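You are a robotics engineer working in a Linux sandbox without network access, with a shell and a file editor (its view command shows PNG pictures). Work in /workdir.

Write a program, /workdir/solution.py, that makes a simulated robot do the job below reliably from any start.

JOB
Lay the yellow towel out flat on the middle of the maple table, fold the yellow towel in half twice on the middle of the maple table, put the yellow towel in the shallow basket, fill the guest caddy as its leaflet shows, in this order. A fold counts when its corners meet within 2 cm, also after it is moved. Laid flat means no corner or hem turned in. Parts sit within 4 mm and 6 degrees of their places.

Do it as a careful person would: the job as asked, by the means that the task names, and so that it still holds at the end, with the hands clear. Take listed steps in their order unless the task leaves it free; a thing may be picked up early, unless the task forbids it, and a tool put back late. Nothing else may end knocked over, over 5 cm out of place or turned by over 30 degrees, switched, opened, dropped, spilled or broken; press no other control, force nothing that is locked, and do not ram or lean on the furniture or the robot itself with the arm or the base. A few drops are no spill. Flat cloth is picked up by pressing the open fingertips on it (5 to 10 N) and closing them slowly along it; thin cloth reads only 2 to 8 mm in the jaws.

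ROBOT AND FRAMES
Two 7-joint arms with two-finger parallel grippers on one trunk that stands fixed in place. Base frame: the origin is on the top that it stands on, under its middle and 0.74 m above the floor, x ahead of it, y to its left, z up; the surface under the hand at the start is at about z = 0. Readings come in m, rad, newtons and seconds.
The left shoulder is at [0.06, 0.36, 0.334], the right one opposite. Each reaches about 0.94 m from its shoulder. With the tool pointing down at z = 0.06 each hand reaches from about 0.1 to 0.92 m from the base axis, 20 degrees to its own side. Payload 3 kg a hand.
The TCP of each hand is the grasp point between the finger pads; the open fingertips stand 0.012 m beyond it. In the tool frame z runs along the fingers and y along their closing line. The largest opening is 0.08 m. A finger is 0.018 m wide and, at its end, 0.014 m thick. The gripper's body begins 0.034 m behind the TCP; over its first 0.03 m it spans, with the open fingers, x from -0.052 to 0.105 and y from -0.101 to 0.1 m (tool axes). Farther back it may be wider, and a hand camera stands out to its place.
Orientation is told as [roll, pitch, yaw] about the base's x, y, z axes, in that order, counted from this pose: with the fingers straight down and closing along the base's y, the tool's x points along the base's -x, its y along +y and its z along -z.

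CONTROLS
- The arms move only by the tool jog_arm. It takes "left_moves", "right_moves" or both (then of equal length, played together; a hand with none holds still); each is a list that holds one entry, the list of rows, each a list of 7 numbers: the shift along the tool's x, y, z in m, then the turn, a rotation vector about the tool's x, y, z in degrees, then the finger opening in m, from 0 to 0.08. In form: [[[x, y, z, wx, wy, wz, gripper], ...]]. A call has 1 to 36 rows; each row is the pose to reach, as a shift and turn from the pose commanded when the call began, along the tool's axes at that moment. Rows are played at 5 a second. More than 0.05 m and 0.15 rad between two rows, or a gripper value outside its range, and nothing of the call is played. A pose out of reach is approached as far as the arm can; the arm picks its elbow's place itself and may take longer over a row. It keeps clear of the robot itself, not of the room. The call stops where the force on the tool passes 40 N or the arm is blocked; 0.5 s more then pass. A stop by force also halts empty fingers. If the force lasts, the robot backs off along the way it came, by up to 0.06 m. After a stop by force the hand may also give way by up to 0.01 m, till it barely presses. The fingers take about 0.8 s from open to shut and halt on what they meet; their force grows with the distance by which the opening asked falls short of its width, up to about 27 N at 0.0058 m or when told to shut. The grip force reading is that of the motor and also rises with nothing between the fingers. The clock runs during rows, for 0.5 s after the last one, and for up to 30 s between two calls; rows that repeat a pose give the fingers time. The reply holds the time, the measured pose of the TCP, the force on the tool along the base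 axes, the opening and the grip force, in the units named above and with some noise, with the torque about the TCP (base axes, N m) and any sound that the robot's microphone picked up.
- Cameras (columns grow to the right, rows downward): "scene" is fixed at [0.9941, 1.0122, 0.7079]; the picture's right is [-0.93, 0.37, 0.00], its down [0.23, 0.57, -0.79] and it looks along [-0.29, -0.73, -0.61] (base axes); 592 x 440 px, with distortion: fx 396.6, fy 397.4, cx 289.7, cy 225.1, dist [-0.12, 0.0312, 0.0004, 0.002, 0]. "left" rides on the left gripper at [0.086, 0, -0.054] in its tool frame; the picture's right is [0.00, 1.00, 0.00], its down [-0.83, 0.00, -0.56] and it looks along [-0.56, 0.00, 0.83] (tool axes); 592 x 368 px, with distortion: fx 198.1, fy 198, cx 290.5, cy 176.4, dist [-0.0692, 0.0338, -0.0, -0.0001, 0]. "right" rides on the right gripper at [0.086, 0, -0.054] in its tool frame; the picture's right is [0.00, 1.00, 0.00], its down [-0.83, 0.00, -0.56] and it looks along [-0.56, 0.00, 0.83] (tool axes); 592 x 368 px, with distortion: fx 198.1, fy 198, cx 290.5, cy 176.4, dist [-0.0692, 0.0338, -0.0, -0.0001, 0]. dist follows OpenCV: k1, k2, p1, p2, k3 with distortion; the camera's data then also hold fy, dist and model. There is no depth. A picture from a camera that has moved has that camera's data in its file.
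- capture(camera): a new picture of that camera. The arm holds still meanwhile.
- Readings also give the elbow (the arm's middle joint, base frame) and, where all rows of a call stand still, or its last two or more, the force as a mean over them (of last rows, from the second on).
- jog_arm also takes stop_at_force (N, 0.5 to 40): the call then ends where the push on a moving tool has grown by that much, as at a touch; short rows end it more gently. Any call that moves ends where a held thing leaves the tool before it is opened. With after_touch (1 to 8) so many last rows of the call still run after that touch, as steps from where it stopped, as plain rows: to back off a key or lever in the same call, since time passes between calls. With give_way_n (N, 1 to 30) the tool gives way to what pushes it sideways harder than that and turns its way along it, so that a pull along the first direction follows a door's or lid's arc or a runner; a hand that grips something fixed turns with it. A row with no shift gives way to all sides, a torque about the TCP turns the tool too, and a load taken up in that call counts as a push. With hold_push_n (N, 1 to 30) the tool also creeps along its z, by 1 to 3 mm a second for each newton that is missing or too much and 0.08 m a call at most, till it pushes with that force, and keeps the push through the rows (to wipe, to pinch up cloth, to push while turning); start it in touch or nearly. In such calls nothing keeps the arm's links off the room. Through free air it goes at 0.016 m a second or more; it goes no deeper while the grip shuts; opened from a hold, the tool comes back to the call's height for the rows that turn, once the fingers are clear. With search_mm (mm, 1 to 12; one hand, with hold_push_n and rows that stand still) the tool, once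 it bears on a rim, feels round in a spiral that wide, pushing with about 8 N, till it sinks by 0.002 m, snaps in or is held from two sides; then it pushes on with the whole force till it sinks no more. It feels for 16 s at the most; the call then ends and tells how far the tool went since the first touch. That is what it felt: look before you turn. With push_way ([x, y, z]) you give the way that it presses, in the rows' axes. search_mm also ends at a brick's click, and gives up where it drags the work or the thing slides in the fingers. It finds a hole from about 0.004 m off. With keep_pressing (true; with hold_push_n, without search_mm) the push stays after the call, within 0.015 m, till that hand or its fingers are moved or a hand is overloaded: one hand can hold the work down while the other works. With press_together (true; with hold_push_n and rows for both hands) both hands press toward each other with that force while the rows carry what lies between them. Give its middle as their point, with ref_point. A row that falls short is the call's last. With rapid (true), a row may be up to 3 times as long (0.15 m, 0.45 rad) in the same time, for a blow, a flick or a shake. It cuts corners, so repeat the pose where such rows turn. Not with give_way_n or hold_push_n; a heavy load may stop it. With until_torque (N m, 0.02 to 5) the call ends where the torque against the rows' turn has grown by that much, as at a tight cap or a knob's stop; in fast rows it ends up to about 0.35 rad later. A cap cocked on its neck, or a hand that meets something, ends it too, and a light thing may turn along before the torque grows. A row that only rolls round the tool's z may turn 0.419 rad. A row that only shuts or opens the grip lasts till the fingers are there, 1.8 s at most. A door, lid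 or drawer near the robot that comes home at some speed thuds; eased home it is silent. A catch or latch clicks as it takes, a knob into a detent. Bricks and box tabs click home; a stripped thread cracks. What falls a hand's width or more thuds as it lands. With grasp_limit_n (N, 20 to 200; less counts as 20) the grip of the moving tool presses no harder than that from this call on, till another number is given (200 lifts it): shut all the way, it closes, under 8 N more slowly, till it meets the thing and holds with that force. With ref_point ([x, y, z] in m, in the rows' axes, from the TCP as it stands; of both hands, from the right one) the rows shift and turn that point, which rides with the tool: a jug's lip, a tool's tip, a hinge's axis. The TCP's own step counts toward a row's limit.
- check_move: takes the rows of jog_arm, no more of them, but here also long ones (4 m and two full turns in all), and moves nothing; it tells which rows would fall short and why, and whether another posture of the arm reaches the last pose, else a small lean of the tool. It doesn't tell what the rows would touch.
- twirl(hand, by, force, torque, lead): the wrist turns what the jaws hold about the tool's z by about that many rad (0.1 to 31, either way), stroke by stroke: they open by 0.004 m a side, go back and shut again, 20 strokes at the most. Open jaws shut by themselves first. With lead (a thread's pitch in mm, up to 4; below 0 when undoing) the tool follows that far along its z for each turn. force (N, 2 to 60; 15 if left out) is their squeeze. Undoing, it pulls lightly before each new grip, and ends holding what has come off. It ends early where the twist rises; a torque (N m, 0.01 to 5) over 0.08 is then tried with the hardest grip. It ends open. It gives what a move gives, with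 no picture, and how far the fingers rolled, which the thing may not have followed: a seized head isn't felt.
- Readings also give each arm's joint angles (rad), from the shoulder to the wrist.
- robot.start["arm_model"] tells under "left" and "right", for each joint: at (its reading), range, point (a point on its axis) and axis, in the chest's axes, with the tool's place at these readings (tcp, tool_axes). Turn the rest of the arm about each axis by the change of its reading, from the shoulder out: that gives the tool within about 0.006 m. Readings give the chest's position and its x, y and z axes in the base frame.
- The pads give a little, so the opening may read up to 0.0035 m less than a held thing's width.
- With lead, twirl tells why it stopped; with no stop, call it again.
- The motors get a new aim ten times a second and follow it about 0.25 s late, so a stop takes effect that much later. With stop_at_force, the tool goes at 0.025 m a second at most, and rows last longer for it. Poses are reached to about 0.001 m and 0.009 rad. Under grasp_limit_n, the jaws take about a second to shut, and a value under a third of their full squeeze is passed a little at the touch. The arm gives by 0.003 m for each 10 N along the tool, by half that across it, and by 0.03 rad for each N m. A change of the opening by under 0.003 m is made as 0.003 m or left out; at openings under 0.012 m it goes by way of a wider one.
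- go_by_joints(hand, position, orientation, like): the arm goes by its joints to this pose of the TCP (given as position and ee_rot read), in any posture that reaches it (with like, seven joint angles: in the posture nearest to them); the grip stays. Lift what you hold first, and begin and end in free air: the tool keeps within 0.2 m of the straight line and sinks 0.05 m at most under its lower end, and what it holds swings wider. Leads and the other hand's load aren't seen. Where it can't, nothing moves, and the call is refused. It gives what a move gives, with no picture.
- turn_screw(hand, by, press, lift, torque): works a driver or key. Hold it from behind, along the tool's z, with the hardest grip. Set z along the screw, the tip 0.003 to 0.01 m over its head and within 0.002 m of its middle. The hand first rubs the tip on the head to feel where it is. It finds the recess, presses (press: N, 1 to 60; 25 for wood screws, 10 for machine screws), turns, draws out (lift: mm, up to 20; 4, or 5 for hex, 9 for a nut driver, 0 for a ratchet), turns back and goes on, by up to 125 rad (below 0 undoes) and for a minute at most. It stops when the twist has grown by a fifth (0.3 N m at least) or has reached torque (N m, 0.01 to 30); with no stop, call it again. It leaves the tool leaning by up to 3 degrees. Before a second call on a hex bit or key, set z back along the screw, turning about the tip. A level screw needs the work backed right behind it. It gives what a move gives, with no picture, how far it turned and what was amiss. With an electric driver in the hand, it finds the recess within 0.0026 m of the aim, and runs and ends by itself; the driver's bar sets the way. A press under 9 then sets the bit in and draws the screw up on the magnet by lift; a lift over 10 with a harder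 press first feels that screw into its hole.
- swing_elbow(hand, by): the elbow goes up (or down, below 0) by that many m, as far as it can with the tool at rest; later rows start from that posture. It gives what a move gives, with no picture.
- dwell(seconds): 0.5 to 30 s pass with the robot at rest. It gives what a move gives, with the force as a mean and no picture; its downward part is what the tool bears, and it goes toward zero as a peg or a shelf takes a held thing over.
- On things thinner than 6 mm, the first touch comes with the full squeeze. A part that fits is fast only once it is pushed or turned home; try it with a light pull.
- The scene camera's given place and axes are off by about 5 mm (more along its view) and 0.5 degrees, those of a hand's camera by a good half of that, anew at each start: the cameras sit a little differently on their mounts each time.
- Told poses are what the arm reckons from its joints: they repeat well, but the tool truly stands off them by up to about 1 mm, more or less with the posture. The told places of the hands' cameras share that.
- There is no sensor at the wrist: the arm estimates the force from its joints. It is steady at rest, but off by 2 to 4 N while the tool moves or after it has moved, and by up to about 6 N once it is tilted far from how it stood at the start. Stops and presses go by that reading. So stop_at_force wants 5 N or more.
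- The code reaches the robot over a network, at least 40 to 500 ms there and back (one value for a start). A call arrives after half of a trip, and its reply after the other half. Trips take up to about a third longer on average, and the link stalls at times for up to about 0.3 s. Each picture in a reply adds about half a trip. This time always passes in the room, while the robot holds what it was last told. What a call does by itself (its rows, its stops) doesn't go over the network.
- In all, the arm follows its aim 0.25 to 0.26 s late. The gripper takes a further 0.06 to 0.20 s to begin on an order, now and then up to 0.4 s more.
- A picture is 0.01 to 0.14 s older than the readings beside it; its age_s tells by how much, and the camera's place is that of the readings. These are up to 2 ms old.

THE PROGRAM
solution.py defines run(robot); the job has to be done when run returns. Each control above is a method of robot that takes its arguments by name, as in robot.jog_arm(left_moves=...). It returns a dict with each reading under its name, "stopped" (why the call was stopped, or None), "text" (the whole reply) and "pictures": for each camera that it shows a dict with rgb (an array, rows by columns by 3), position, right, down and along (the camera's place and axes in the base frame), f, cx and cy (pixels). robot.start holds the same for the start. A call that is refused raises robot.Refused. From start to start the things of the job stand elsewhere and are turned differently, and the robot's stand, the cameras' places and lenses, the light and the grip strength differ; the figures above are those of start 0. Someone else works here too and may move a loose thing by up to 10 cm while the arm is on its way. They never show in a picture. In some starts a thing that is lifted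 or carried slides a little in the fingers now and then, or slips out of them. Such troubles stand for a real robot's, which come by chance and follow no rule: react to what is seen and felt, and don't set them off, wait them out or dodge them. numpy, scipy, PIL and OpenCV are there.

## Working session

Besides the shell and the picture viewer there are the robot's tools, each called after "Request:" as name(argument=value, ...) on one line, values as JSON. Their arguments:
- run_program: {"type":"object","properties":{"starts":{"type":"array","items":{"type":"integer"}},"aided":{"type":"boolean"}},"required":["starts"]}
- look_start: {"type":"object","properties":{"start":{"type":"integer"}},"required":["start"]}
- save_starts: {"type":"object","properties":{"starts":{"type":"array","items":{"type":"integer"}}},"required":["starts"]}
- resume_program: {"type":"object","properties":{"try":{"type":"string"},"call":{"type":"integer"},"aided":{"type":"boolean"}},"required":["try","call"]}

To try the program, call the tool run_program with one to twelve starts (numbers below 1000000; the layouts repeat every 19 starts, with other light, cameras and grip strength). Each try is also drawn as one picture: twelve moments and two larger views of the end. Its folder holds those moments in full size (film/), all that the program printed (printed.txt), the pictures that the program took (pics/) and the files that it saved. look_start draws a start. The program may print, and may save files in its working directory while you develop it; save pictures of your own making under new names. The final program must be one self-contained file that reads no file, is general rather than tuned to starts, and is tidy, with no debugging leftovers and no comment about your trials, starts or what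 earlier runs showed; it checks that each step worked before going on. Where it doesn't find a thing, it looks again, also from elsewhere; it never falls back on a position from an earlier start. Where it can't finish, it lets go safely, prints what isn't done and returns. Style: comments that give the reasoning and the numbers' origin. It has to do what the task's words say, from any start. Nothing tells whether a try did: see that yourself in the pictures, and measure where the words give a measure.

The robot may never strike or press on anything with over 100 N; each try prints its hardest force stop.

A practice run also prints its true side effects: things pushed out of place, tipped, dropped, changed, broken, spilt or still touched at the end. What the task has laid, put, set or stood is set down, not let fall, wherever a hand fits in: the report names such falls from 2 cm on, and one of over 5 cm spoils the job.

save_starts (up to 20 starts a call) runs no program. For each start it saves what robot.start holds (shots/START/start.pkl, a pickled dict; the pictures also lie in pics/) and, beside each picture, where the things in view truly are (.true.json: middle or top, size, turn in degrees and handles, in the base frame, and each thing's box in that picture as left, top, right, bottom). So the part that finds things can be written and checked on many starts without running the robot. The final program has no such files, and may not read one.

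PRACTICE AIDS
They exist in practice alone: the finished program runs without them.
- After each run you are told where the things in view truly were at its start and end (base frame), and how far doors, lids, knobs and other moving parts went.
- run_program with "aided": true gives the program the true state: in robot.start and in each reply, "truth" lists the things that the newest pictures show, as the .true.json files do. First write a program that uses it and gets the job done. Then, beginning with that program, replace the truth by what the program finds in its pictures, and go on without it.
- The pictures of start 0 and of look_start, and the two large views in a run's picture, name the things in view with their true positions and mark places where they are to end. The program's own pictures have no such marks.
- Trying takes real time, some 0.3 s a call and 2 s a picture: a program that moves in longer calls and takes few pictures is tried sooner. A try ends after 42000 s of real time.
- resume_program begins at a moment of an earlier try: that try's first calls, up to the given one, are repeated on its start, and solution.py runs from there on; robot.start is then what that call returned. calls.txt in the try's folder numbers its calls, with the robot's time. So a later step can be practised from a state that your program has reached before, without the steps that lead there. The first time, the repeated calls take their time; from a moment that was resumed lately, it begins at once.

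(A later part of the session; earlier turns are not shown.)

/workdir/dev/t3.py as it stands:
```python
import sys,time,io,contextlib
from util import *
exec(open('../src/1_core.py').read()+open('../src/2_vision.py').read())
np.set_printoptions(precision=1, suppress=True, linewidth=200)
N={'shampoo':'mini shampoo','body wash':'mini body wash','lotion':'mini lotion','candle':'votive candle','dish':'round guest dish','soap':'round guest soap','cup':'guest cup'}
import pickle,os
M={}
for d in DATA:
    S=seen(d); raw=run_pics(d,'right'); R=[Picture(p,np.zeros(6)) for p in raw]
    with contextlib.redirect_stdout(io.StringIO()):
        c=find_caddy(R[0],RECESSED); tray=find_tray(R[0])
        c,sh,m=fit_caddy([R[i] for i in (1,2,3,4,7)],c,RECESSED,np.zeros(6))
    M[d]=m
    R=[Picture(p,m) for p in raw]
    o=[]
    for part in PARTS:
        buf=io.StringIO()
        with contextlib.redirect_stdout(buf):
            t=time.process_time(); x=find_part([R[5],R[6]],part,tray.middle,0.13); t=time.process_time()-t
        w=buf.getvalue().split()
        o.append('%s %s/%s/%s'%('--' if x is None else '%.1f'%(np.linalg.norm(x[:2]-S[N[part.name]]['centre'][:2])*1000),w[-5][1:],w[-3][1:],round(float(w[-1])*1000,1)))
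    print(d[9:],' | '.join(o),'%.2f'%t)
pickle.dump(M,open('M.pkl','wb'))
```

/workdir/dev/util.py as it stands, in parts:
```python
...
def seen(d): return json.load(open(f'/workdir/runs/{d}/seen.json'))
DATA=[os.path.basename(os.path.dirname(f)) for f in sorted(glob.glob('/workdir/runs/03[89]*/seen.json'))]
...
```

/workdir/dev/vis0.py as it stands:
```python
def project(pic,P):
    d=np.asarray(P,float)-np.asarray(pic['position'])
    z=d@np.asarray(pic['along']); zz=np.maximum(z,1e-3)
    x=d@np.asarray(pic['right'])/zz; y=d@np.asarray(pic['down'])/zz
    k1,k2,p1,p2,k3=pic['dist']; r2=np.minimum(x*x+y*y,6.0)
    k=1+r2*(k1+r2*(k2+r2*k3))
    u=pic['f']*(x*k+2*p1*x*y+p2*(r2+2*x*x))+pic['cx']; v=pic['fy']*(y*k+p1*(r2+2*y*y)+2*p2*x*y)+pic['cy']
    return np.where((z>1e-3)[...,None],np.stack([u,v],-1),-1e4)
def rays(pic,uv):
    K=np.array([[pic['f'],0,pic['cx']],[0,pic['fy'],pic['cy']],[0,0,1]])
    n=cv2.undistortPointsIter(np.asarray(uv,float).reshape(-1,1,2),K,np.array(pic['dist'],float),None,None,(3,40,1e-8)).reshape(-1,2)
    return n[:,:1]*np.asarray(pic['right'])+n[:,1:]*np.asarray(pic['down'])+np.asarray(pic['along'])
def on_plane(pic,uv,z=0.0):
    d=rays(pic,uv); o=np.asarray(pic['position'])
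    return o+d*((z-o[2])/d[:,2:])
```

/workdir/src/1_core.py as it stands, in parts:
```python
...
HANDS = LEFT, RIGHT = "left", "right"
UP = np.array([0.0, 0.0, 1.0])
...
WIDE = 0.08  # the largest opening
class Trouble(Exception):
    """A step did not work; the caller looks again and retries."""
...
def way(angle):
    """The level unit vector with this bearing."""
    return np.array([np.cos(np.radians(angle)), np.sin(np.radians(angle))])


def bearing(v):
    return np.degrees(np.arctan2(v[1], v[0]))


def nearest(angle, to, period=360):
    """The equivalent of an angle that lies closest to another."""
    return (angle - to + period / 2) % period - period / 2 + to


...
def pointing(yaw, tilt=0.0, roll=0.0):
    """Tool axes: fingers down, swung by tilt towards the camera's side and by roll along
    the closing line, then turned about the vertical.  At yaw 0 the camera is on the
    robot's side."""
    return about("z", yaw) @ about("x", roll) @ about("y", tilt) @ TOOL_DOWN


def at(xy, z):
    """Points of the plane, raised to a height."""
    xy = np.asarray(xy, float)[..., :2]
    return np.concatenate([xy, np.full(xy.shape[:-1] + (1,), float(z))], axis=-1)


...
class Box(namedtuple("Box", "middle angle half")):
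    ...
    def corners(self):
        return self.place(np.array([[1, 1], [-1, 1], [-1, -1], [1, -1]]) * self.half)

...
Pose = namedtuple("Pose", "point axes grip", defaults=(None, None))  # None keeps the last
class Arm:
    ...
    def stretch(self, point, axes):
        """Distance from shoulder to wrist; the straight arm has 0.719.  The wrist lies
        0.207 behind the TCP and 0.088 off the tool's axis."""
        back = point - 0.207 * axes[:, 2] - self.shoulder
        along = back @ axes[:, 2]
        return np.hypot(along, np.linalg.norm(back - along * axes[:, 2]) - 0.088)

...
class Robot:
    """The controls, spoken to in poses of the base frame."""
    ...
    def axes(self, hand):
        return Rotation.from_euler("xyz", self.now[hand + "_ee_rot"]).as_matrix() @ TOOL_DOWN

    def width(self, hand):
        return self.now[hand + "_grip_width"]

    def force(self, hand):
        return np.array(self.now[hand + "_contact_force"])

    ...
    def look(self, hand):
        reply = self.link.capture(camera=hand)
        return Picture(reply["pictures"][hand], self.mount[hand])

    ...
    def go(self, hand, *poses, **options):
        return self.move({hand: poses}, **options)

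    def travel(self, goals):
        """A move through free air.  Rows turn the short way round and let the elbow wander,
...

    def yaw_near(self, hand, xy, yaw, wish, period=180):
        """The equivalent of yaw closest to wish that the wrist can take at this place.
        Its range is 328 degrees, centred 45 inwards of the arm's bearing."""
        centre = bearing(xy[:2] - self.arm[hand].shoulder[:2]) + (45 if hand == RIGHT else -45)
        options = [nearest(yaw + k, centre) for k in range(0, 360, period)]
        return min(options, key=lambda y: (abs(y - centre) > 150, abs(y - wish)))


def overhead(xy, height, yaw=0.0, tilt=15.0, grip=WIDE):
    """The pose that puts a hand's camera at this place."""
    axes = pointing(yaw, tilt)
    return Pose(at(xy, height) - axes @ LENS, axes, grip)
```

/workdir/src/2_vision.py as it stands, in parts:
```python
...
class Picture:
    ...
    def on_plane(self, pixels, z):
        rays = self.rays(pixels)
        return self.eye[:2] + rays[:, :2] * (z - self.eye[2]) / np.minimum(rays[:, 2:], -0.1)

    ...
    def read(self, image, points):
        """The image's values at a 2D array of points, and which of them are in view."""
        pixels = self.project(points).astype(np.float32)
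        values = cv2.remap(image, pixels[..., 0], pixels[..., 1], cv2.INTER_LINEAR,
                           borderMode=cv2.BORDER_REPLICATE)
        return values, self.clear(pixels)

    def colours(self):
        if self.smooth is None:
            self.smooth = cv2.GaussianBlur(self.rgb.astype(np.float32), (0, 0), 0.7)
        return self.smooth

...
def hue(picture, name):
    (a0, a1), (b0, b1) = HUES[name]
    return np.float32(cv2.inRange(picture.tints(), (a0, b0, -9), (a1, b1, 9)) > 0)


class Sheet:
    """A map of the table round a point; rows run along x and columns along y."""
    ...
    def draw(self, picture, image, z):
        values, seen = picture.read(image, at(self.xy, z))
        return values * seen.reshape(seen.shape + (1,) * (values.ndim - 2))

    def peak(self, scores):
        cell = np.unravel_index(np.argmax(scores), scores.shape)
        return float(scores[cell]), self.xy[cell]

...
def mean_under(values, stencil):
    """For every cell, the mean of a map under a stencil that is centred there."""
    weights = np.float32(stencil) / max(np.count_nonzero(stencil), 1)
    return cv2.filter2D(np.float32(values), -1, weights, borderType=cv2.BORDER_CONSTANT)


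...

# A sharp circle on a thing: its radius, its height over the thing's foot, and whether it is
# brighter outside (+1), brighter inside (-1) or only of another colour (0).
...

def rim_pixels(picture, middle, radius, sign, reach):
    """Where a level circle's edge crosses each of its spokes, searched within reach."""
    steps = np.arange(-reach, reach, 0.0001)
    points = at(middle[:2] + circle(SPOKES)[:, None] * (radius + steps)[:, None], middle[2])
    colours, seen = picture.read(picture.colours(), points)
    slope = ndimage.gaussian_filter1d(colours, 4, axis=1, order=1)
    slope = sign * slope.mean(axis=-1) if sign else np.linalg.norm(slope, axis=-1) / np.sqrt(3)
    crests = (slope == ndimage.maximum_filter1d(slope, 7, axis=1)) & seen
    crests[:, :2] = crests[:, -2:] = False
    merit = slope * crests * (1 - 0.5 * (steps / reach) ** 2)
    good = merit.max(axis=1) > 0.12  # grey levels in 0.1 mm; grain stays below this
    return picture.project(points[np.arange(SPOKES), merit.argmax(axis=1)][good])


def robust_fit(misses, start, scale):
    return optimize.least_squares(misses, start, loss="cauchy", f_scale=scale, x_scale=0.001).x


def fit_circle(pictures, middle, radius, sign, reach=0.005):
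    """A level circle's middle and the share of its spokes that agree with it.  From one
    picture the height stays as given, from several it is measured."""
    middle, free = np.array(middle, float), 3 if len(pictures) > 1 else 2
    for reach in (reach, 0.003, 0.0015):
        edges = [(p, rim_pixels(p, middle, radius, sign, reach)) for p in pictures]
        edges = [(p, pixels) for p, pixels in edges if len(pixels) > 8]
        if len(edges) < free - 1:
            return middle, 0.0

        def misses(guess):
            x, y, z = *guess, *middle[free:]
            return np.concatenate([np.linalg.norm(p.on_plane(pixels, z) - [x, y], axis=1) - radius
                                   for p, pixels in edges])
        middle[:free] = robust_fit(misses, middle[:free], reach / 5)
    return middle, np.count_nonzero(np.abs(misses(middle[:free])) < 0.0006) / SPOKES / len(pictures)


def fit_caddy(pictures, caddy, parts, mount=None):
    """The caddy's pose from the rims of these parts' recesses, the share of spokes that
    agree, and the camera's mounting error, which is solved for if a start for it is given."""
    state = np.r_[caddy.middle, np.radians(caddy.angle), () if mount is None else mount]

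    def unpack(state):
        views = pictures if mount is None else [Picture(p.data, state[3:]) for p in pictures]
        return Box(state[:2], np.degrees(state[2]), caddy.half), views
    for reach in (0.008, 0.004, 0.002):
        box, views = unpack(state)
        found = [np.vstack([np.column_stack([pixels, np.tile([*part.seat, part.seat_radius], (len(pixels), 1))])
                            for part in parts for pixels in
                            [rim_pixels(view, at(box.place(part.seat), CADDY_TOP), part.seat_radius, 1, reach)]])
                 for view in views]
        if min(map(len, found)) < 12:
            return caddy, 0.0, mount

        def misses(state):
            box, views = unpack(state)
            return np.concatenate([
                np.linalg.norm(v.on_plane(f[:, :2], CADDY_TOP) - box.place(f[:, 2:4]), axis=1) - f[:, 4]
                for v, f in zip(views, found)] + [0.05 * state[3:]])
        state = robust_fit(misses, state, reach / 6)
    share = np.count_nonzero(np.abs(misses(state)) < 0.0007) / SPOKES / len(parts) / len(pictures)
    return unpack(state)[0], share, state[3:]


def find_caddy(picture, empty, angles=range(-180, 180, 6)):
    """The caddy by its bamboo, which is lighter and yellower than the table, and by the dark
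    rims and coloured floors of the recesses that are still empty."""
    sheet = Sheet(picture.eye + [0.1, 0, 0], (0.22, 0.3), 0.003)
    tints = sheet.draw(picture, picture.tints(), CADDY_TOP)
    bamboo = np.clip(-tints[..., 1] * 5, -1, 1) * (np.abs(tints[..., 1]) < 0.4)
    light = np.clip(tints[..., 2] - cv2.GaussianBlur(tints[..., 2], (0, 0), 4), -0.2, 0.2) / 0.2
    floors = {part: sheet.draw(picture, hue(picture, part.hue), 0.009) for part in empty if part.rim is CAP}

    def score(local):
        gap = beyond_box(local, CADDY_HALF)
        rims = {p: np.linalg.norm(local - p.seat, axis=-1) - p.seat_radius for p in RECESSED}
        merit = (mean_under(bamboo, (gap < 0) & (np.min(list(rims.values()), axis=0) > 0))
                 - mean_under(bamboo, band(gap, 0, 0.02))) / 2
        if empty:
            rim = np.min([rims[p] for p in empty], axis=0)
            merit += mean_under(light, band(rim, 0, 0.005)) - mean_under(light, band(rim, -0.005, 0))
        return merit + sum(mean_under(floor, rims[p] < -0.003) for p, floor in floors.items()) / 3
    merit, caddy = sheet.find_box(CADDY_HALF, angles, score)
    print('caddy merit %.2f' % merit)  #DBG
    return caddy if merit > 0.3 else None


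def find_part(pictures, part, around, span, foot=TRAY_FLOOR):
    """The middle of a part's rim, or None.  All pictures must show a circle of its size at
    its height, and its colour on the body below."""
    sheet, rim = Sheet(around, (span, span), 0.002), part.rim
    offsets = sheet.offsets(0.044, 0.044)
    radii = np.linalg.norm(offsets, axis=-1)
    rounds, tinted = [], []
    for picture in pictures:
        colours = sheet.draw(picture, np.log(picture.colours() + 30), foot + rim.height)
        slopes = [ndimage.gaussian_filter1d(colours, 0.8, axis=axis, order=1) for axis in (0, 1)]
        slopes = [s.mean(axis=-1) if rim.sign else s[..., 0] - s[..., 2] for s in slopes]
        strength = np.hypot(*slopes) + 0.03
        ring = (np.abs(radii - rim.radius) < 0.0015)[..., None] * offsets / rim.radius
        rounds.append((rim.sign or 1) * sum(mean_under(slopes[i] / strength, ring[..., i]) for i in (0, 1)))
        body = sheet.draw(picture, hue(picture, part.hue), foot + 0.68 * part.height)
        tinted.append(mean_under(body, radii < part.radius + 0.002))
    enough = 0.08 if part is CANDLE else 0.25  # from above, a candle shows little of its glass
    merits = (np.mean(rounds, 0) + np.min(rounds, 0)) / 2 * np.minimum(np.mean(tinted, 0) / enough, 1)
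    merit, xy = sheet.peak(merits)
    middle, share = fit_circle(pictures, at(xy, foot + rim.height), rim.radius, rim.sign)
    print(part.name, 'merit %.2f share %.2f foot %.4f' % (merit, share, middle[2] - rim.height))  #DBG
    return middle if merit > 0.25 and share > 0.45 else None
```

View /workdir/v/dish.png

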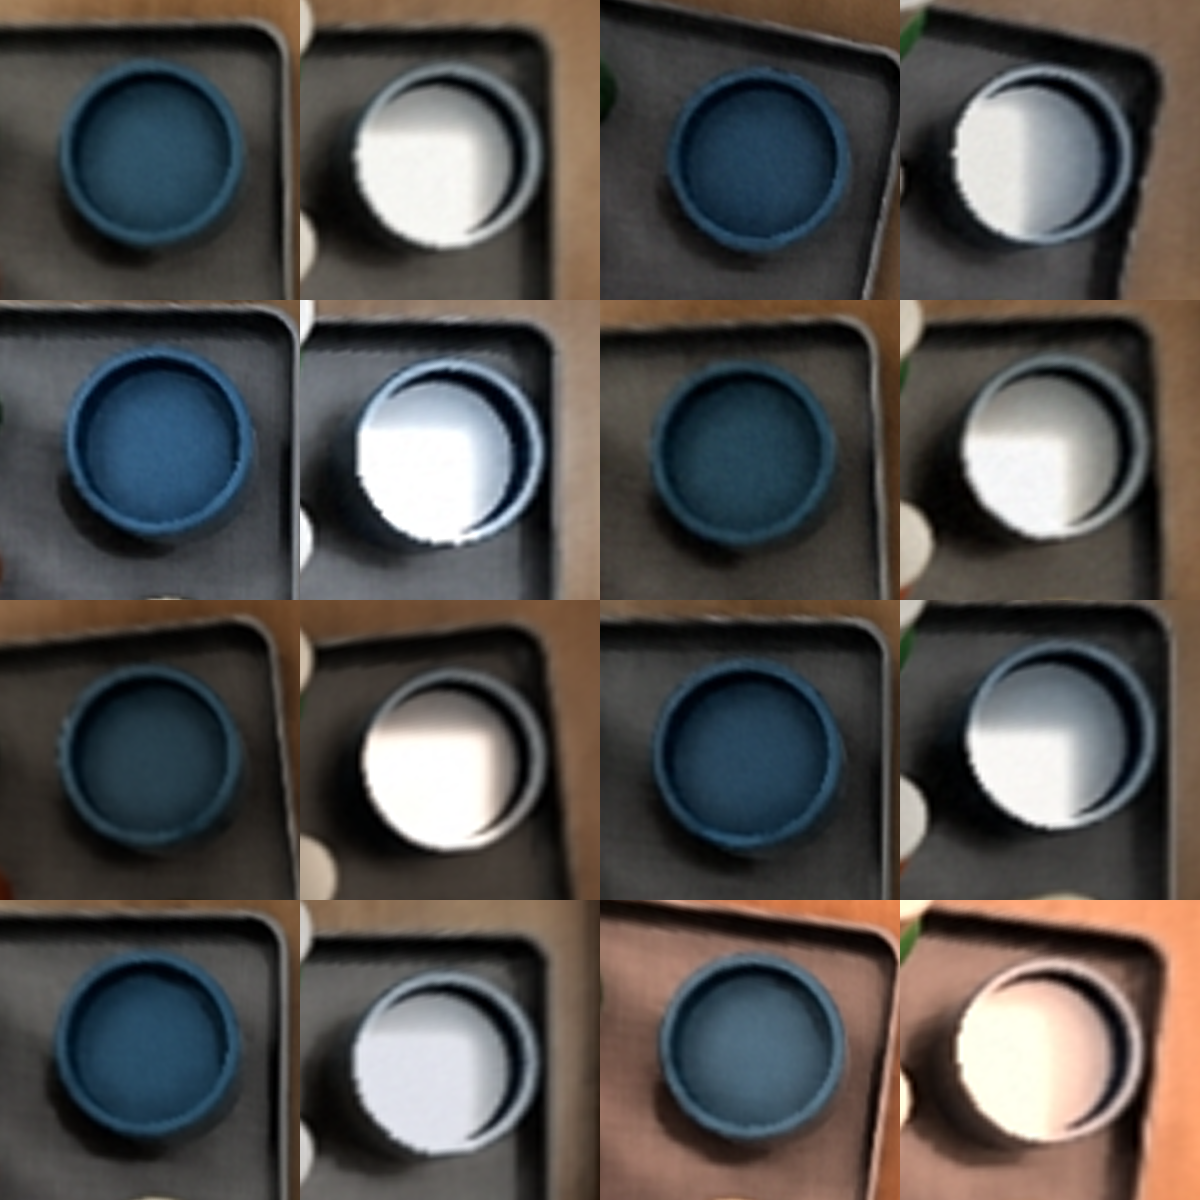

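```bash
cd /workdir; tail -42 solution.py; python3 - <<'EOF'
import sys; sys.path.insert(0,'dev')
from util import *
for d in DATA:
    S=seen(d); print(d[9:],int(d[9:])%19,[ (k.split()[-1],S[k]['centre'][:2],S[k].get('yaw')) for k in('bamboo guest caddy','gray toiletry tray','guest caddy leaflet','shallow basket')])
EOF
```

```text
        d=p-s.pt[0]; bear=np.arctan2(d[1],d[0]); yaw=np.arctan2(-R[0,1],R[1,1])
        q7=((yaw-bear)*np.sign(s.ax[6,2])+0.785+np.pi)%(2*np.pi)-np.pi-0.785
        q=np.array([bear*np.sign(s.ax[0,2]),0.3,0,1.9,0,1.0,np.clip(q7,s.lo[6]+0.1,s.hi[6]-0.1)]); free=[0,1,3,4,5,6]
        for _ in range(40):
            pp,RR,pts,axs=s.fk(q)
            e=np.r_[p-pp,0.3*Rot.from_matrix(R@RR.T).as_rotvec()]
            if np.linalg.norm(e)<3e-4: return q
            J=np.r_[np.cross(axs,pp-pts).T,0.3*axs.T][:,free]
            q[free]+=np.clip(np.linalg.solve(J.T@J+1e-4*np.eye(6),J.T@e),-0.4,0.4); q=np.clip(q,s.lo,s.hi)
        return None
def travel(b,h,p,R):
    if not hasattr(b,'arm'):
        st=b.r.start; b.arm={k:Arm(st['arm_model'][k],np.array(st['chest position'])) for k in('left','right')}
    q=b.arm[h].ik(np.array(p,float),R); t=b.last['time']; q0=b.last[h+'_joint angles']
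    rep=b.note(b.r.go_by_joints(hand=h,position=[float(v) for v in p],orientation=[float(v) for v in Rot.from_matrix(R@DOWN).as_euler('xyz')],like=[float(v) for v in q]))
    print('travel %.1fs'%(b.last['time']-t),np.round(q0,2),q.round(2),np.round(b.last[h+'_joint angles'],2),b.pos(h)-p,rep['stopped'])
def run2(robot):
    b=Bot(robot); seen={}
    def cap(h):
        b.cap(h); t=b.truth['things'] if isinstance(b.truth,dict) else b.truth
        for x in t: seen[x['name']]=x
    cap('scene')
    y=b.thing('middle of the maple table')['top'][1]
    b.move({'left':[view_pose('left',[0.48,y+0.22],0.45,0,15)],'right':[view_pose('right',[0.48,y-0.30],0.42,0,10)]},turn=0.14,step=0.048)
    cap('left'); cap('right')
    T=np.array(seen['gray toiletry tray']['centre']); C=np.array(seen['bamboo guest caddy']['centre']); B=np.array(seen['shallow basket']['centre'])
    M=(T+C)/2
    b.move({'left':[view_pose('left',[B[0]-0.03,B[1]],0.28,0,20)],'right':[([M[0],M[1],0.2],rpy(0,0,0),0.08)]},turn=0.14,step=0.048); cap('left'); cap('right')
    for yaw in(90,180):
        b.move({'right':[(None,rpy(0,0,yaw),None)]},turn=0.4); cap('right')
    b.move({'right':[([C[0],C[1],0.15],None,None)]}); cap('right')
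    b.move({'right':[([T[0],T[1],0.19],None,None)]}); cap('right')
    b.move({'right':[(None,rpy(0,0,90),None),(None,rpy(0,0,0),None)]},turn=0.4); cap('right')
    b.move({'right':[([C[0],C[1],0.15],None,None)]}); cap('right')
    json.dump(seen,open('seen.json','w'))
    if y<0:
        L=np.array(seen['guest caddy leaflet']['centre'])
        for dy in(-0.1,0.1):
            b.move({'right':[([0.45,L[1]+dy,0.2],rpy(0,0,90),None),([0.40,L[1]+dy,0.16],rpy(0,-15,180),None)]},turn=0.14); cap('right')
        b.move({'right':[([0.55,-0.16,0.33],rpy(0,0,90),0.08),([0.55,-0.16,0.33],rpy(0,0,0),0.05)]},turn=0.14)
        travel(b,'left',[0.55,0.04,0.42],RX(-56)@rpy(0,0,-90)); cap('left')
        b.move({'right':[(None,rpy(0,0,90),None)]},turn=0.4); cap('left')
190 0 [('caddy', [0.648, -0.106], -94.0), ('tray', [0.444, -0.177], 91.0), ('leaflet', [0.193, -0.07], 99.0), ('basket', [0.507, 0.483], 110.0)]
191 1 [('caddy', [0.651, 0.011], 82.0), ('tray', [0.453, -0.099], 78.0), ('leaflet', [0.201, 0.006], 78.0), ('basket', [0.512, 0.521], 81.0)]
192 2 [('caddy', [0.632, -0.13], -99.0), ('tray', [0.452, -0.072], 90.0), ('leaflet', [0.216, 0.035], 98.0), ('basket', [0.494, 0.623], 108.0)]
193 3 [('caddy', [0.636, -0.131], -83.0), ('tray', [0.46, -0.17], 93.0), ('leaflet', [0.198, -0.076], 98.0), ('basket', [0.534, 0.545], 103.0)]
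194 4 [('caddy', [0.633, -0.095], 95.0), ('tray', [0.45, -0.14], 96.0), ('leaflet', [0.217, -0.022], 92.0), ('basket', [0.522, 0.573], 80.0)]
196 6 [('caddy', [0.64, -0.317], -95.0), ('tray', [0.445, -0.27], 90.0), ('leaflet', [0.247, -0.148], 87.0), ('basket', [0.529, 0.389], 107.0)]
197 7 [('caddy', [0.606, -0.073], 88.0), ('tray', [0.445, -0.17], 90.0), ('leaflet', [0.207, -0.089], 90.0), ('basket', [0.478, 0.44], 95.0)]
198 8 [('caddy', [0.655, -0.199], -104.0), ('tray', [0.447, -0.189], 82.0), ('leaflet', [0.211, -0.046], 97.0), ('basket', [0.499, 0.412], 100.0)]
199 9 [('caddy', [0.631, -0.008], 100.0), ('tray', [0.448, -0.02], 95.0), ('leaflet', [0.21, 0.07], 98.0), ('basket', [0.531, 0.569], 88.0)]
203 13 [('caddy', [0.634, -0.148], 111.0), ('tray', [0.445, -0.17], 90.0), ('leaflet', [0.202, -0.05], 89.0), ('basket', [0.546, 0.413], 87.0)]
205 15 [('caddy', [0.65, -0.441], 85.0), ('tray', [0.456, -0.473], 99.0), ('leaflet', [0.235, -0.405], 89.0), ('basket', [0.512, 0.164], 80.0)]
206 16 [('caddy', [0.637, -0.123], -179.0), ('tray', [0.445, -0.07], 90.0), ('leaflet', [0.205, 0.037], 93.0), ('basket', [0.525, 0.553], 65.0)]
207 17 [('caddy', [0.637, -0.166], 92.0), ('tray', [0.457, -0.174], 88.0), ('leaflet', [0.226, -0.044], 82.0), ('basket', [0.504, 0.428], 61.0)]
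214 5 [('caddy', [0.635, 0.047], -103.0), ('tray', [0.445, -0.027], 95.0), ('leaflet', [0.198, 0.057], 85.0), ('basket', [0.484, 0.58], 95.0)]
```

```bash
cd /workdir; python3 - <<'EOF'
import re
s=open('src/2_vision.py').read()
a=s.index('# A sharp circle on a thing'); b=s.index('def rim_pixels')
s=s[:a]+'''# A part is found by its rim, a level circle at a height over its foot.  The rim has one or
# two edges: a radius, and whether it is brighter outside (+1) or inside (-1) of it.  hold is
# the TCP's height over the foot: high enough for the fingertips to stay above the seat.
Part = namedtuple("Part", "name hue radius height hold rim edges seat")
CAP = ((0.01, -1),)
# In the order of the leaflet, each with the seat that it shows, in the caddy's frame.
PARTS = SHAMPOO, BODY_WASH, LOTION, CANDLE, DISH, SOAP, CUP = (
    Part("shampoo", "green", 0.015, 0.078, 0.052, 0.078, CAP, (-0.076, 0.033)),
    Part("body wash", "orange", 0.015, 0.078, 0.052, 0.078, CAP, (-0.030, 0.033)),
    Part("lotion", "pink", 0.015, 0.078, 0.052, 0.078, CAP, (0.016, 0.033)),
    Part("candle", "purple", 0.021, 0.043, 0.037, 0.0428, ((0.0184, -1),), (0.069, 0.032)),
    Part("dish", "blue", 0.028, 0.022, 0.025, 0.022, ((0.0247, 1), (0.028, -1)), (-0.048, -0.026)),
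    Part("soap", "white", 0.0205, 0.022, 0.023, 0.0205, ((0.0201, -1),), (-0.048, -0.026)),
    Part("cup", "white", 0.025, 0.070, 0.052, 0.0707, ((0.0218, 1),), (0.036, -0.028)))
RECESSED = tuple(part for part in PARTS if part is not SOAP)  # the soap's seat is the dish
PLAY = 0.0008  # a recess is this much wider in radius than its part
CADDY_HALF, CADDY_TOP, RECESS_FLOOR, TRAY_FLOOR = (0.1, 0.062), 0.015, 0.006, 0.004
SPOKES = 48


'''+s[b:]
s=s.replace('''    slope = ndimage.gaussian_filter1d(colours, 4, axis=1, order=1)
    slope = sign * slope.mean(axis=-1) if sign else np.linalg.norm(slope, axis=-1) / np.sqrt(3)
''','''    slope = sign * ndimage.gaussian_filter1d(colours.mean(axis=-1), 4, axis=1, order=1)
''')
a=s.index('def fit_circle'); b=s.index('def fit_caddy')
s=s[:a]+'''def fit_circle(pictures, middle, edges):
    """The middle of a level rim and the share of its spokes that agree with it.  From one
    picture the height stays as given, from several it is measured."""
    middle, free = np.array(middle, float), 3 if len(pictures) > 1 else 2
    for reach in (0.004, 0.0025, 0.0015):
        found = [(p, r, rim_pixels(p, middle, r, sign, reach)) for p in pictures for r, sign in edges]
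        found = [f for f in found if len(f[2]) > 8]
        if len({id(f[0]) for f in found}) < free - 1:
            return middle, 0.0

        def misses(guess):
            x, y, z = *guess, *middle[free:]
            return np.concatenate([np.linalg.norm(p.on_plane(pixels, z) - [x, y], axis=1) - radius
                                   for p, radius, pixels in found])
        middle[:free] = robust_fit(misses, middle[:free], reach / 5)
    agree = np.count_nonzero(np.abs(misses(middle[:free])) < 0.0006)
    return middle, agree / (SPOKES * len(pictures) * len(edges))


'''+s[b:]
s=s.replace("np.tile([*part.seat, part.seat_radius]","np.tile([*part.seat, part.radius + PLAY]").replace("CADDY_TOP), part.seat_radius, 1, reach)","CADDY_TOP), part.radius + PLAY, 1, reach)").replace("- p.seat_radius for","- p.radius - PLAY for").replace("if part.rim is CAP}","if part.edges is CAP}")
a=s.index('def find_part')
s=s[:a]+'''def find_part(pictures, part, around, span, foot=TRAY_FLOOR):
    """Where a part's foot stands, or None.  All pictures must show a circle of its size at
    its height, and its colour on the body below."""
    sheet = Sheet(around, (span, span), 0.002)
    offsets = sheet.offsets(0.044, 0.044)
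    radii = np.linalg.norm(offsets, axis=-1)
    rounds, tinted = [], []
    for picture in pictures:
        light = sheet.draw(picture, np.log(picture.colours().mean(axis=-1) + 30), foot + part.rim)
        slopes = [ndimage.gaussian_filter1d(light, 0.7, axis=axis, order=1) for axis in (0, 1)]
        strength = np.hypot(*slopes) + 0.03
        ring = sum(sign * (np.abs(radii - r) < 0.0015) / r for r, sign in part.edges)[..., None] * offsets
        rounds.append(sum(mean_under(slopes[i] / strength, ring[..., i]) for i in (0, 1)))
        body = sheet.draw(picture, hue(picture, part.hue), foot + 0.68 * part.height)
        tinted.append(mean_under(body, radii < part.radius + 0.002))
    enough = 0.08 if part is CANDLE else 0.25  # from above, a candle shows little of its glass
    merits = (np.mean(rounds, 0) + np.min(rounds, 0)) / 2 * np.minimum(np.mean(tinted, 0) / enough, 1)
    merit, xy = sheet.peak(merits)
    middle, share = fit_circle(pictures, at(xy, foot + part.rim), part.edges)
    note(part.name, 'merit %.2f share %.2f foot %.4f' % (merit, share, middle[2] - part.rim))  #DBG
    return middle - UP * part.rim if merit > 0.25 and share > 0.45 else None
'''
s=s.replace("    print('","    note('")
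open('src/2_vision.py','w').write(s)
EOF
cat >> dev/util.py <<'EOF'
def note(*a): print(*a)
EOF
cd dev; python3 t3.py
```

```text
190 1.1 .74/.91/4.1 | 0.2 .93/.97/3.8 | 0.6 .91/.97/4.1 | 0.6 .92/.00/4.0 | 0.6 .48/.68/3.4 | 0.5 .93/.00/3.8 | 0.8 .87/.00/4.0 0.03
191 0.3 .92/.99/3.7 | 0.4 .94/.98/4.2 | 0.4 .84/.88/4.1 | 0.4 .92/.00/4.0 | 1.0 .42/.67/3.2 | 0.6 .93/.94/3.6 | 0.9 .76/.99/3.7 0.03
192 0.7 .91/.98/3.9 | 0.8 .93/.98/3.7 | 0.7 .86/.96/3.9 | 0.7 .92/.00/3.9 | 0.9 .44/.63/3.2 | 0.9 .93/.99/3.7 | 0.7 .66/.98/3.7 0.03
193 1.0 .81/.89/4.2 | 1.3 .94/.97/3.8 | 0.9 .94/.00/4.2 | 1.4 .92/.00/3.9 | 1.4 .45/.66/3.4 | 1.2 .93/.95/3.9 | 1.5 .80/.96/3.5 0.04
194 0.3 .96/.00/3.8 | 0.2 .94/.98/3.9 | 0.8 .90/.94/4.0 | 1.2 .93/.00/3.8 | 0.8 .46/.77/3.1 | 0.4 .94/.99/3.6 | 0.9 .81/.00/3.8 0.03
196 0.8 .95/.00/3.9 | 0.7 .96/.98/3.9 | 0.6 .83/.92/4.3 | 0.5 .93/.00/4.2 | 1.0 .51/.62/3.2 | 0.7 .93/.98/3.8 | 0.6 .75/.96/3.9 0.04
197 2.3 .83/.84/4.2 | 1.4 .95/.85/4.1 | 0.6 .91/.98/4.8 | 1.1 .91/.98/4.6 | 1.6 .38/.58/3.4 | 0.8 .93/.95/4.3 | 0.3 .79/.97/4.0 0.05
198 0.8 .61/.83/3.9 | 0.2 .91/.97/4.1 | 0.4 .86/.93/4.3 | 0.7 .89/.99/4.7 | 0.9 .42/.60/3.2 | 0.5 .92/.93/3.8 | 0.6 .79/.97/3.7 0.05
199 1.0 .95/.00/4.1 | 0.5 .95/.98/4.2 | 0.4 .91/.98/4.3 | 0.8 .92/.99/4.1 | 0.8 .46/.64/3.5 | 0.9 .93/.98/4.1 | 0.7 .82/.99/3.9 0.05
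203 1.2 .84/.93/3.6 | 0.9 .96/.99/3.5 | 0.6 .94/.97/3.8 | 0.8 .92/.00/3.6 | 0.7 .47/.69/2.9 | 0.5 .93/.93/3.4 | 0.5 .79/.98/3.6 0.05
205 0.5 .90/.98/3.3 | 0.4 .94/.99/3.2 | 0.3 .92/.99/3.5 | 0.1 .91/.00/3.6 | 0.0 .44/.59/3.2 | 0.1 .93/.99/3.5 | 0.6 .65/.99/3.2 0.05
206 0.3 .91/.99/3.3 | 0.6 .93/.98/3.6 | 1.1 .91/.96/4.0 | 0.9 .92/.00/3.6 | 0.6 .44/.67/3.0 | 0.9 .94/.00/3.5 | 0.8 .77/.00/3.9 0.06
207 0.5 .94/.00/4.5 | 1.2 .94/.98/4.7 | 0.8 .90/.95/5.2 | 0.9 .91/.00/5.0 | 0.9 .41/.63/4.0 | 0.1 .93/.00/4.6 | 0.3 .80/.96/4.0 0.06
214 0.8 .94/.99/3.3 | 1.0 .94/.00/3.3 | 0.8 .90/.97/3.6 | 1.2 .91/.00/3.4 | 0.7 .43/.66/2.7 | 1.2 .93/.95/3.2 | 0.9 .78/.98/3.3 0.05
```

```bash
cd /workdir; sed -i 's/Part("dish", "blue", 0.028, 0.022, 0.025, 0.022,/Part("dish", "blue", 0.028, 0.022, 0.025, 0.0213,/' src/2_vision.py
cat > src/6_caddy.py <<'EOF'

# ------------------------------------------------------------------------------ the caddy

CARRY = 0.1  # a carried part's foot passes over the bottles, whose caps reach to 0.084
STAND_OFF = 0.06  # with the TCP this far to the side, the camera looks steeply down on a spot


def hand_underside(opening):
    """Points of the faces of the hand that come down on things, in the tool frame."""
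    jaw = opening / 2
    faces = [(-0.02, 0.02, 0, 0.102, 0.034), (-0.03, 0.03, 0, 0.102, 0.08),  # body
             (-0.053, -0.03, 0, 0.018, 0.043), (0.075, 0.11, 0, 0.02, 0.048),  # plug, camera
             (0.03, 0.075, 0, 0.02, 0.062),  # the camera's stalk
             (-0.01, 0.01, jaw, jaw + 0.014, -0.012), (-0.01, 0.01, jaw, jaw + 0.026, 0.012)]
    half = np.array([(x, y, -height) for x0, x1, y0, y1, height in faces
                     for x in np.linspace(x0, x1, 4) for y in np.linspace(y0, y1, 2 + int((y1 - y0) / 0.01))])
    return np.vstack([half, half * [1, -1, 1]])


class Filling:
    """Brings the parts from the tray into the caddy, one hand doing all."""

    def __init__(self, robot, y_mid):
        self.robot, self.y_mid, self.hand = robot, y_mid, RIGHT
        self.caddy, self.tray, self.places, self.seated = None, None, {}, []

    def empty(self):
        return [part for part in RECESSED if part not in self.seated]

    def view(self, point, axes, grip=None):
        self.robot.travel({self.hand: Pose(point, axes, grip)})
        return self.robot.look(self.hand)

    def orbit(self, xy, height, yaws):
        """Pictures of a place from several sides.  Yaws are counted towards the other arm,
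        the way in which the wrist turns farthest."""
        side, pictures = 1 if self.hand == RIGHT else -1, []
        for yaw in sorted(yaws, reverse=self.robot.axes(self.hand)[1, 1] < 0):
            pictures.append(self.view(*self.robot.reach(self.hand, at(xy, height), side * yaw, WIDE)))
        return pictures

    def survey(self, finder, name):
        return search(self.robot, self.hand, finder, name, (0.48, self.y_mid - 0.32), 0.42)

    def prepare(self):
        """Finds the caddy, gives the job to the nearer hand, and measures how that hand's
        camera sits on its mount: the recesses must come out alike from all sides."""
        self.caddy = self.survey(lambda picture: find_caddy(picture, self.empty()), "caddy")
        self.hand = LEFT if self.caddy.middle[1] > 0 else RIGHT
        self.robot.travel({other(self.hand): parked(other(self.hand))})
        middle = self.caddy.middle
        pictures = self.orbit(middle - [0.09, 0], 0.21, [0]) + self.orbit(middle, 0.15, [0, 90, 180])
        caddy = find_caddy(pictures[-1], self.empty()) or self.caddy
        self.caddy, share, mount = fit_caddy(pictures, caddy, self.empty(), np.zeros(6))
        note('calibrated', self.hand, self.caddy.middle, self.caddy.angle, share, mount * 1000)  #DBG
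        if share < 0.6:
            raise Trouble("the caddy's recesses are not where its outline puts them")
        self.robot.mount[self.hand] = mount

    def take_stock(self):
        """Finds the parts that are still to be brought."""
        self.tray = self.survey(find_tray, "tray")
        pictures = self.orbit(self.tray.middle, 0.19, [0, 180])
        self.places = {part: find_part(pictures, part, self.tray.middle, 0.13)
                       for part in PARTS if part not in self.seated}
        self.places = {part: place for part, place in self.places.items() if place is not None}

    def seat(self, part):
        return at(self.caddy.place(part.seat), RECESS_FLOOR + (0.004 if part is SOAP else 0))

    def room(self, part, foot, axes):
        """How far the hand stays from other things when it holds a part at this place."""
        point, arm = foot + UP * part.hold, self.robot.arm[self.hand]
        aside = at(point - STAND_OFF * axes[:, 0], CARRY + part.hold)
        if max(arm.stretch(point, axes), arm.stretch(aside, axes)) > 0.695:
            return -1.0
        points = point + hand_underside(2 * part.radius + 0.014) @ axes.T
        standing = {**self.places, **{p: self.seat(p) for p in self.seated if p is not DISH}}
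        gaps = [np.maximum(np.linalg.norm(points[:, :2] - place[:2], axis=1) - p.radius,
                           points[:, 2] - place[2] - p.height).min()
                for p, place in standing.items() if p is not part]
        # The leaflet stands behind the tray and leans back by 3 in 4.
        leaflet = self.tray.corners()[:, 0].min() - 0.015
        return min(gaps + [0.8 * (points[:, 0] + 0.75 * points[:, 2] - leaflet).min(), 0.012])

    def choose_grip(self, part):
        """Tool axes for taking and for seating a part.  It is round, so the two yaws are
        free; the tilt must be the same.  Room counts first, then little turning."""
        spots, options = (self.places[part], self.seat(part)), []
        now = bearing(self.robot.axes(self.hand)[:, 1]) - 90
        for tilt in (0, -12, 12):
            rooms = [{yaw: self.room(part, spot, pointing(yaw, tilt))
                      for yaw in self.robot.yaws(self.hand, spot)} for spot in spots]
            for (take, a), (put, b) in product(rooms[0].items(), rooms[1].items()):
                effort = 20 * abs(tilt) + abs(put - take) + abs(nearest(now, take) - take)
                options.append((min(a, b) + 0.2 * (a + b) - 1e-5 * effort, take, put, tilt, a, b))
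        _, take, put, tilt, *rooms = max(options)
        note(part.name, 'grip', take, put, tilt, np.array(rooms) * 1000)  #DBG
        if min(rooms) < -0.002:
            raise Trouble(f"there is no room for the hand round the {part.name}")
        return pointing(take, tilt), pointing(put, tilt)

    def settle(self, point, axes):
        """Takes the TCP to a pose, and then takes out what it reads to be off."""
        self.robot.go(self.hand, Pose(point, axes))
        aim = point
        for _ in range(3):
            miss = point - self.robot.point(self.hand)
            if np.linalg.norm(miss[:2]) > 0.00025:
                aim = point + miss / 2
                self.robot.go(self.hand, Pose(aim, axes))
        return aim - point

    def take(self, part, axes):
        robot, hand, place = self.robot, self.hand, self.places[part]
        opening = 2 * part.radius + 0.014
        above = at(place, CARRY + 0.025)
        pictures = [self.view(above - STAND_OFF * axes[:, 0] + UP * 0.02, axes, opening),
                    self.view(above, axes)]
        place = find_part(pictures, part, place, 0.02, place[2])
        if place is None:
            raise Trouble(f"the {part.name} is no longer where it stood")
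        self.places[part] = place
        robot.go(hand, Pose(at(place, above[2]), axes))
        if robot.go(hand, Pose(place + UP * (part.hold + 0.003), axes), step=0.02, stop_at_force=None) :
            raise Trouble(f"the hand met something above the {part.name}")
        self.settle(place + UP * part.hold, axes)
        truth(robot, part, 'before grip')  #DBG
        robot.go(hand, Pose(None, None, 0.0), rest=3, grasp_limit_n=20)
        note('  width', robot.width(hand), robot.now[hand + '_finger_force'])  #DBG
        self.check_held(part)
        robot.go(hand, Pose(at(place, CARRY + part.hold), axes), step=0.03)

    def check_held(self, part):
        if not -0.005 < self.robot.width(self.hand) - 2 * part.radius < 0.003:
            raise Trouble(f"the {part.name} is not in the fingers")

    def sight_seat(self, part, axes):
        """With the part in the hand, measures where its seat is now."""
        for _ in range(3):
            seat = self.seat(part)
            picture = self.view(at(seat - STAND_OFF * axes[:, 0], CARRY + part.hold), axes)
            self.check_held(part)
            caddy, share, _ = fit_caddy([picture], self.caddy, self.empty())
            rim, edges = ((RECESS_FLOOR + DISH.rim, DISH.edges) if part is SOAP
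                          else (CADDY_TOP, [(part.radius + PLAY, 1)]))
            middle, own_share = fit_circle([picture], at(seat, rim), edges)
            note('  seat', share, own_share, (middle - seat)[:2] * 1000, (caddy.place(part.seat) - seat[:2]) * 1000)  #DBG
            if share > 0.3 and own_share > 0.4:
                return at(middle, seat[2])
            self.caddy = self.survey(lambda picture: find_caddy(picture, self.empty()), "caddy")
        raise Trouble(f"the seat of the {part.name} cannot be made out")

    def put(self, part, axes):
        robot, hand = self.robot, self.hand
        point = self.sight_seat(part, axes) + UP * part.hold
        # The fingers cannot enter the dish, so the soap is let go just over its floor.
        if part is SOAP:
            point[2] = RECESS_FLOOR + DISH.height + 0.0135
        robot.go(hand, Pose(at(point, CARRY + part.hold), axes))
        robot.go(hand, Pose(point + UP * 0.02, axes), step=0.03)
        offset = self.settle(point + UP * 0.013, axes)
        truth(robot, part, 'over seat')  #DBG
        stopped = robot.go(hand, Pose(point + offset - UP * (0 if part is SOAP else 0.003), axes), step=0.002, stop_at_force=6)
        note('  down', stopped, (robot.point(hand) - point) * 1000, robot.force(hand))  #DBG
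        if robot.point(hand)[2] > point[2] + 0.004:
            robot.go(hand, Pose(None), rest=2, hold_push_n=8, search_mm=5)
            note('  search', robot.now['text'][:200], (robot.point(hand) - point) * 1000)  #DBG
        robot.go(hand, Pose(None, None, 2 * part.radius + 0.014), rest=2)
        robot.go(hand, Pose(at(robot.point(hand), CARRY + 0.025)), step=0.03)

    def sits(self, pictures, part):
        seat = self.seat(part)
        place = find_part(pictures, part, seat, 0.012, seat[2])
        note('  sits', None if place is None else (place - seat) * 1000)  #DBG
        return place is not None and np.linalg.norm(place - seat) < 0.004

    def bring(self, part):
        if part not in self.places:
            self.take_stock()
        if part not in self.places:
            raise Trouble(f"the {part.name} is not to be seen")
        take, put = self.choose_grip(part)
        self.take(part, take)
        self.put(part, put)
        del self.places[part]
        if not self.sits([self.robot.look(self.hand)], part):
            raise Trouble(f"the {part.name} does not sit in its place")
        truth(self.robot, part, 'seated')  #DBG
        self.seated.append(part)

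    def run(self):
        self.prepare()
        for part in PARTS:
            self.bring(part)
EOF
cat > src/3_common.py <<'EOF'

# ------------------------------------------------------------------------------ looking round

def other(hand):
    return LEFT if hand == RIGHT else RIGHT


def parked(hand):
    """A pose on the hand's own side, above everything and out of the other's way."""
    return Pose(np.array([0.42, 0.52 if hand == LEFT else -0.52, 0.33]), pointing(0))


def search(robot, hand, finder, name, xy, height):
    """Looks for a thing from above a place, and then from places round it."""
    for shift, yaw in ((0, 0), 0), ((0.05, -0.13), 20), ((0.05, 0.13), -20), ((-0.08, 0), 0):
        robot.travel({hand: overhead(np.add(xy, shift), height, yaw, 10, None)})
        found = finder(robot.look(hand))
        if found is not None:
            return found
    raise Trouble(f"the {name} is not to be seen")
EOF
python3 - <<'EOF'
s=open('/workdir/src/1_core.py').read()
a=s.index('    def yaw_near'); b=s.index('def overhead')
s=s[:a]+'''    def mid_yaw(self, hand, xy):
        """The middle of the wrist's range of 328 degrees: 45 inwards of the arm's bearing."""
        return bearing(xy[:2] - self.arm[hand].shoulder[:2]) + (45 if hand == RIGHT else -45)

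    def yaws(self, hand, xy):
        return 10 * (round(self.mid_yaw(hand, xy) / 10) + np.arange(-14, 15))

    def yaw_near(self, hand, xy, yaw, wish):
        """Of the two yaws with this closing line, the one nearer to wish that the wrist allows."""
        centre = self.mid_yaw(hand, xy)
        options = nearest(yaw, centre), nearest(yaw + 180, centre)
        return min(options, key=lambda y: (abs(y - centre) > 150, abs(y - wish)))


'''+s[b:]
open('/workdir/src/1_core.py','w').write(s)
s=open('/workdir/src/6_caddy.py').read()
s=s.replace('''        if robot.go(hand, Pose(place + UP * (part.hold + 0.003), axes), step=0.02, stop_at_force=None) :
            raise Trouble(f"the hand met something above the {part.name}")
''','''        robot.go(hand, Pose(place + UP * (part.hold + 0.003), axes), step=0.02)
''')
open('/workdir/src/6_caddy.py','w').write(s)
EOF
cat > dev/dbg.py <<'EOF'


# ---- debugging helpers (development builds only)
import time as _time
_T0=_time.time()
np.set_printoptions(precision=3, suppress=True, linewidth=200)
def _f(a):
    if isinstance(a,float): return '%.4g'%a
    if isinstance(a,np.ndarray): return str(a.round(1 if np.abs(a).max()>2 else 3).tolist()).replace(' ','')
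    return str(a)
_LOG=[]
def note(*a):
    with open('log.txt','a') as f: f.write(' '.join(map(_f,a))+'\n')
def say(*a):
    note(*a); print(*map(_f,a),flush=True)
_N={'shampoo':'mini shampoo','body wash':'mini body wash','lotion':'mini lotion','candle':'votive candle','dish':'round guest dish','soap':'round guest soap','cup':'guest cup'}
def things(robot,cam='scene'):
    if 'truth' not in robot.link.start: return {}
    t=robot.link.capture(camera=cam)['truth']; t=t['things'] if isinstance(t,dict) else t
    return {x['name']:x for x in t}
def truth(robot,part,tag):
    for h in HANDS:
        if robot.point(h)[2]<0.2:
            t=things(robot,h).get(_N[part.name])
            if t: note('  T',tag,'t=%.0f'%robot.now['time'],(np.array(t['centre'])-robot.point(h))*1000,t['foot_top_z'],t['tilt'])
def true_y(link):
    t=link.start['truth']; t=t['things'] if isinstance(t,dict) else t
    return [x for x in t if x['name']=='middle of the maple table'][0]['top'][1]
EOF
cat > dev/m_caddy.py <<'EOF'
def run(link):
    robot=Robot(link)
    try:
        robot.travel({LEFT:parked(LEFT)})
        Filling(robot,true_y(link)).run()
    except Trouble as e: say('TROUBLE',e)
    say('t',robot.now['time'],_time.time()-_T0)
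EOF
cat > build.py <<'EOF'
"""python3 build.py final | python3 build.py dev/m_xxx.py (development main)"""
import sys,glob,re
parts=[open(f).read() for f in sorted(glob.glob('/workdir/src/*.py'))]
s='\n'.join(parts)
if sys.argv[1]=='final':
    s=''.join(l for l in s.splitlines(True) if not l.rstrip().endswith('#DBG'))
else:
    s+=open('/workdir/dev/dbg.py').read()
    if sys.argv[1]!='debug': s+='\n\n'+open('/workdir/'+sys.argv[1]).read()
compile(s,'solution.py','exec')
open('/workdir/solution.py','w').write(s)
import subprocess
print(subprocess.run('python3 -m pyflakes /workdir/solution.py',shell=True,capture_output=True,text=True).stdout, len(s.splitlines()),'lines')
EOF
python3 build.py dev/m_caddy.py; python3 -m pyflakes --version; grep -n "Refused" dev/base0.py | head
```

```text
 823 lines
python3.13: No module named pyflakes
```

```bash
cd /workdir; python3 - <<'EOF'
s=open('/workdir/src/6_caddy.py').read()
a=s.index('    def settle'); b=s.index('    def take(')
s=s[:a]+'''    def settle(self, point, axes):
        """Rows count from the commanded pose, so going again takes out what is left over."""
        for _ in range(4):
            self.robot.go(self.hand, Pose(point, axes))
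            if np.linalg.norm((point - self.robot.point(self.hand))[:2]) < 0.00025:
                break
        note('  settled', _, (self.robot.point(self.hand) - point) * 1000)  #DBG

'''+s[b:]
s=s.replace("offset = self.settle","self.settle").replace("point + offset - UP","point - UP")
open('/workdir/src/6_caddy.py','w').write(s)
s=open('/workdir/build.py').read()
a=s.index('import subprocess')
s=s[:a]+'''import symtable,builtins,ast
top=symtable.symtable(s,'s','exec'); known={x.get_name() for x in top.get_symbols() if x.is_assigned() or x.is_imported() or x.is_namespace()}|set(dir(builtins))
used=set()
def walk(t):
    for x in t.get_symbols():
        if x.is_referenced() and (x.is_global() or t is top):
            used.add(x.get_name())
            if x.get_name() not in known: print('UNDEFINED',x.get_name(),'in',t.get_name())
    for c in t.get_children(): walk(c)
walk(top)
tree=ast.parse(s); attrs={n.attr for n in ast.walk(tree) if isinstance(n,ast.Attribute)}
defs={n.name for c in ast.walk(tree) if isinstance(c,ast.ClassDef) for n in c.body if isinstance(n,ast.FunctionDef)}
stored={n.attr for n in ast.walk(tree) if isinstance(n,ast.Attribute) and isinstance(n.ctx,ast.Store)}
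for n in ast.walk(tree):
    if isinstance(n,ast.Attribute) and isinstance(n.value,ast.Name) and n.value.id in('self','robot') and n.attr not in defs|stored|{'middle','angle','half','start'}: print('UNKNOWN attr',n.attr,n.lineno)
if sys.argv[1]=='final': print('unused',known-used-set(dir(builtins))-{'run'},{d for d in defs-attrs if not d.startswith('__')})
print(len(s.splitlines()),'lines')
'''
open('/workdir/build.py','w').write(s)
EOF
python3 build.py dev/m_caddy.py
```

```text
820 lines
```

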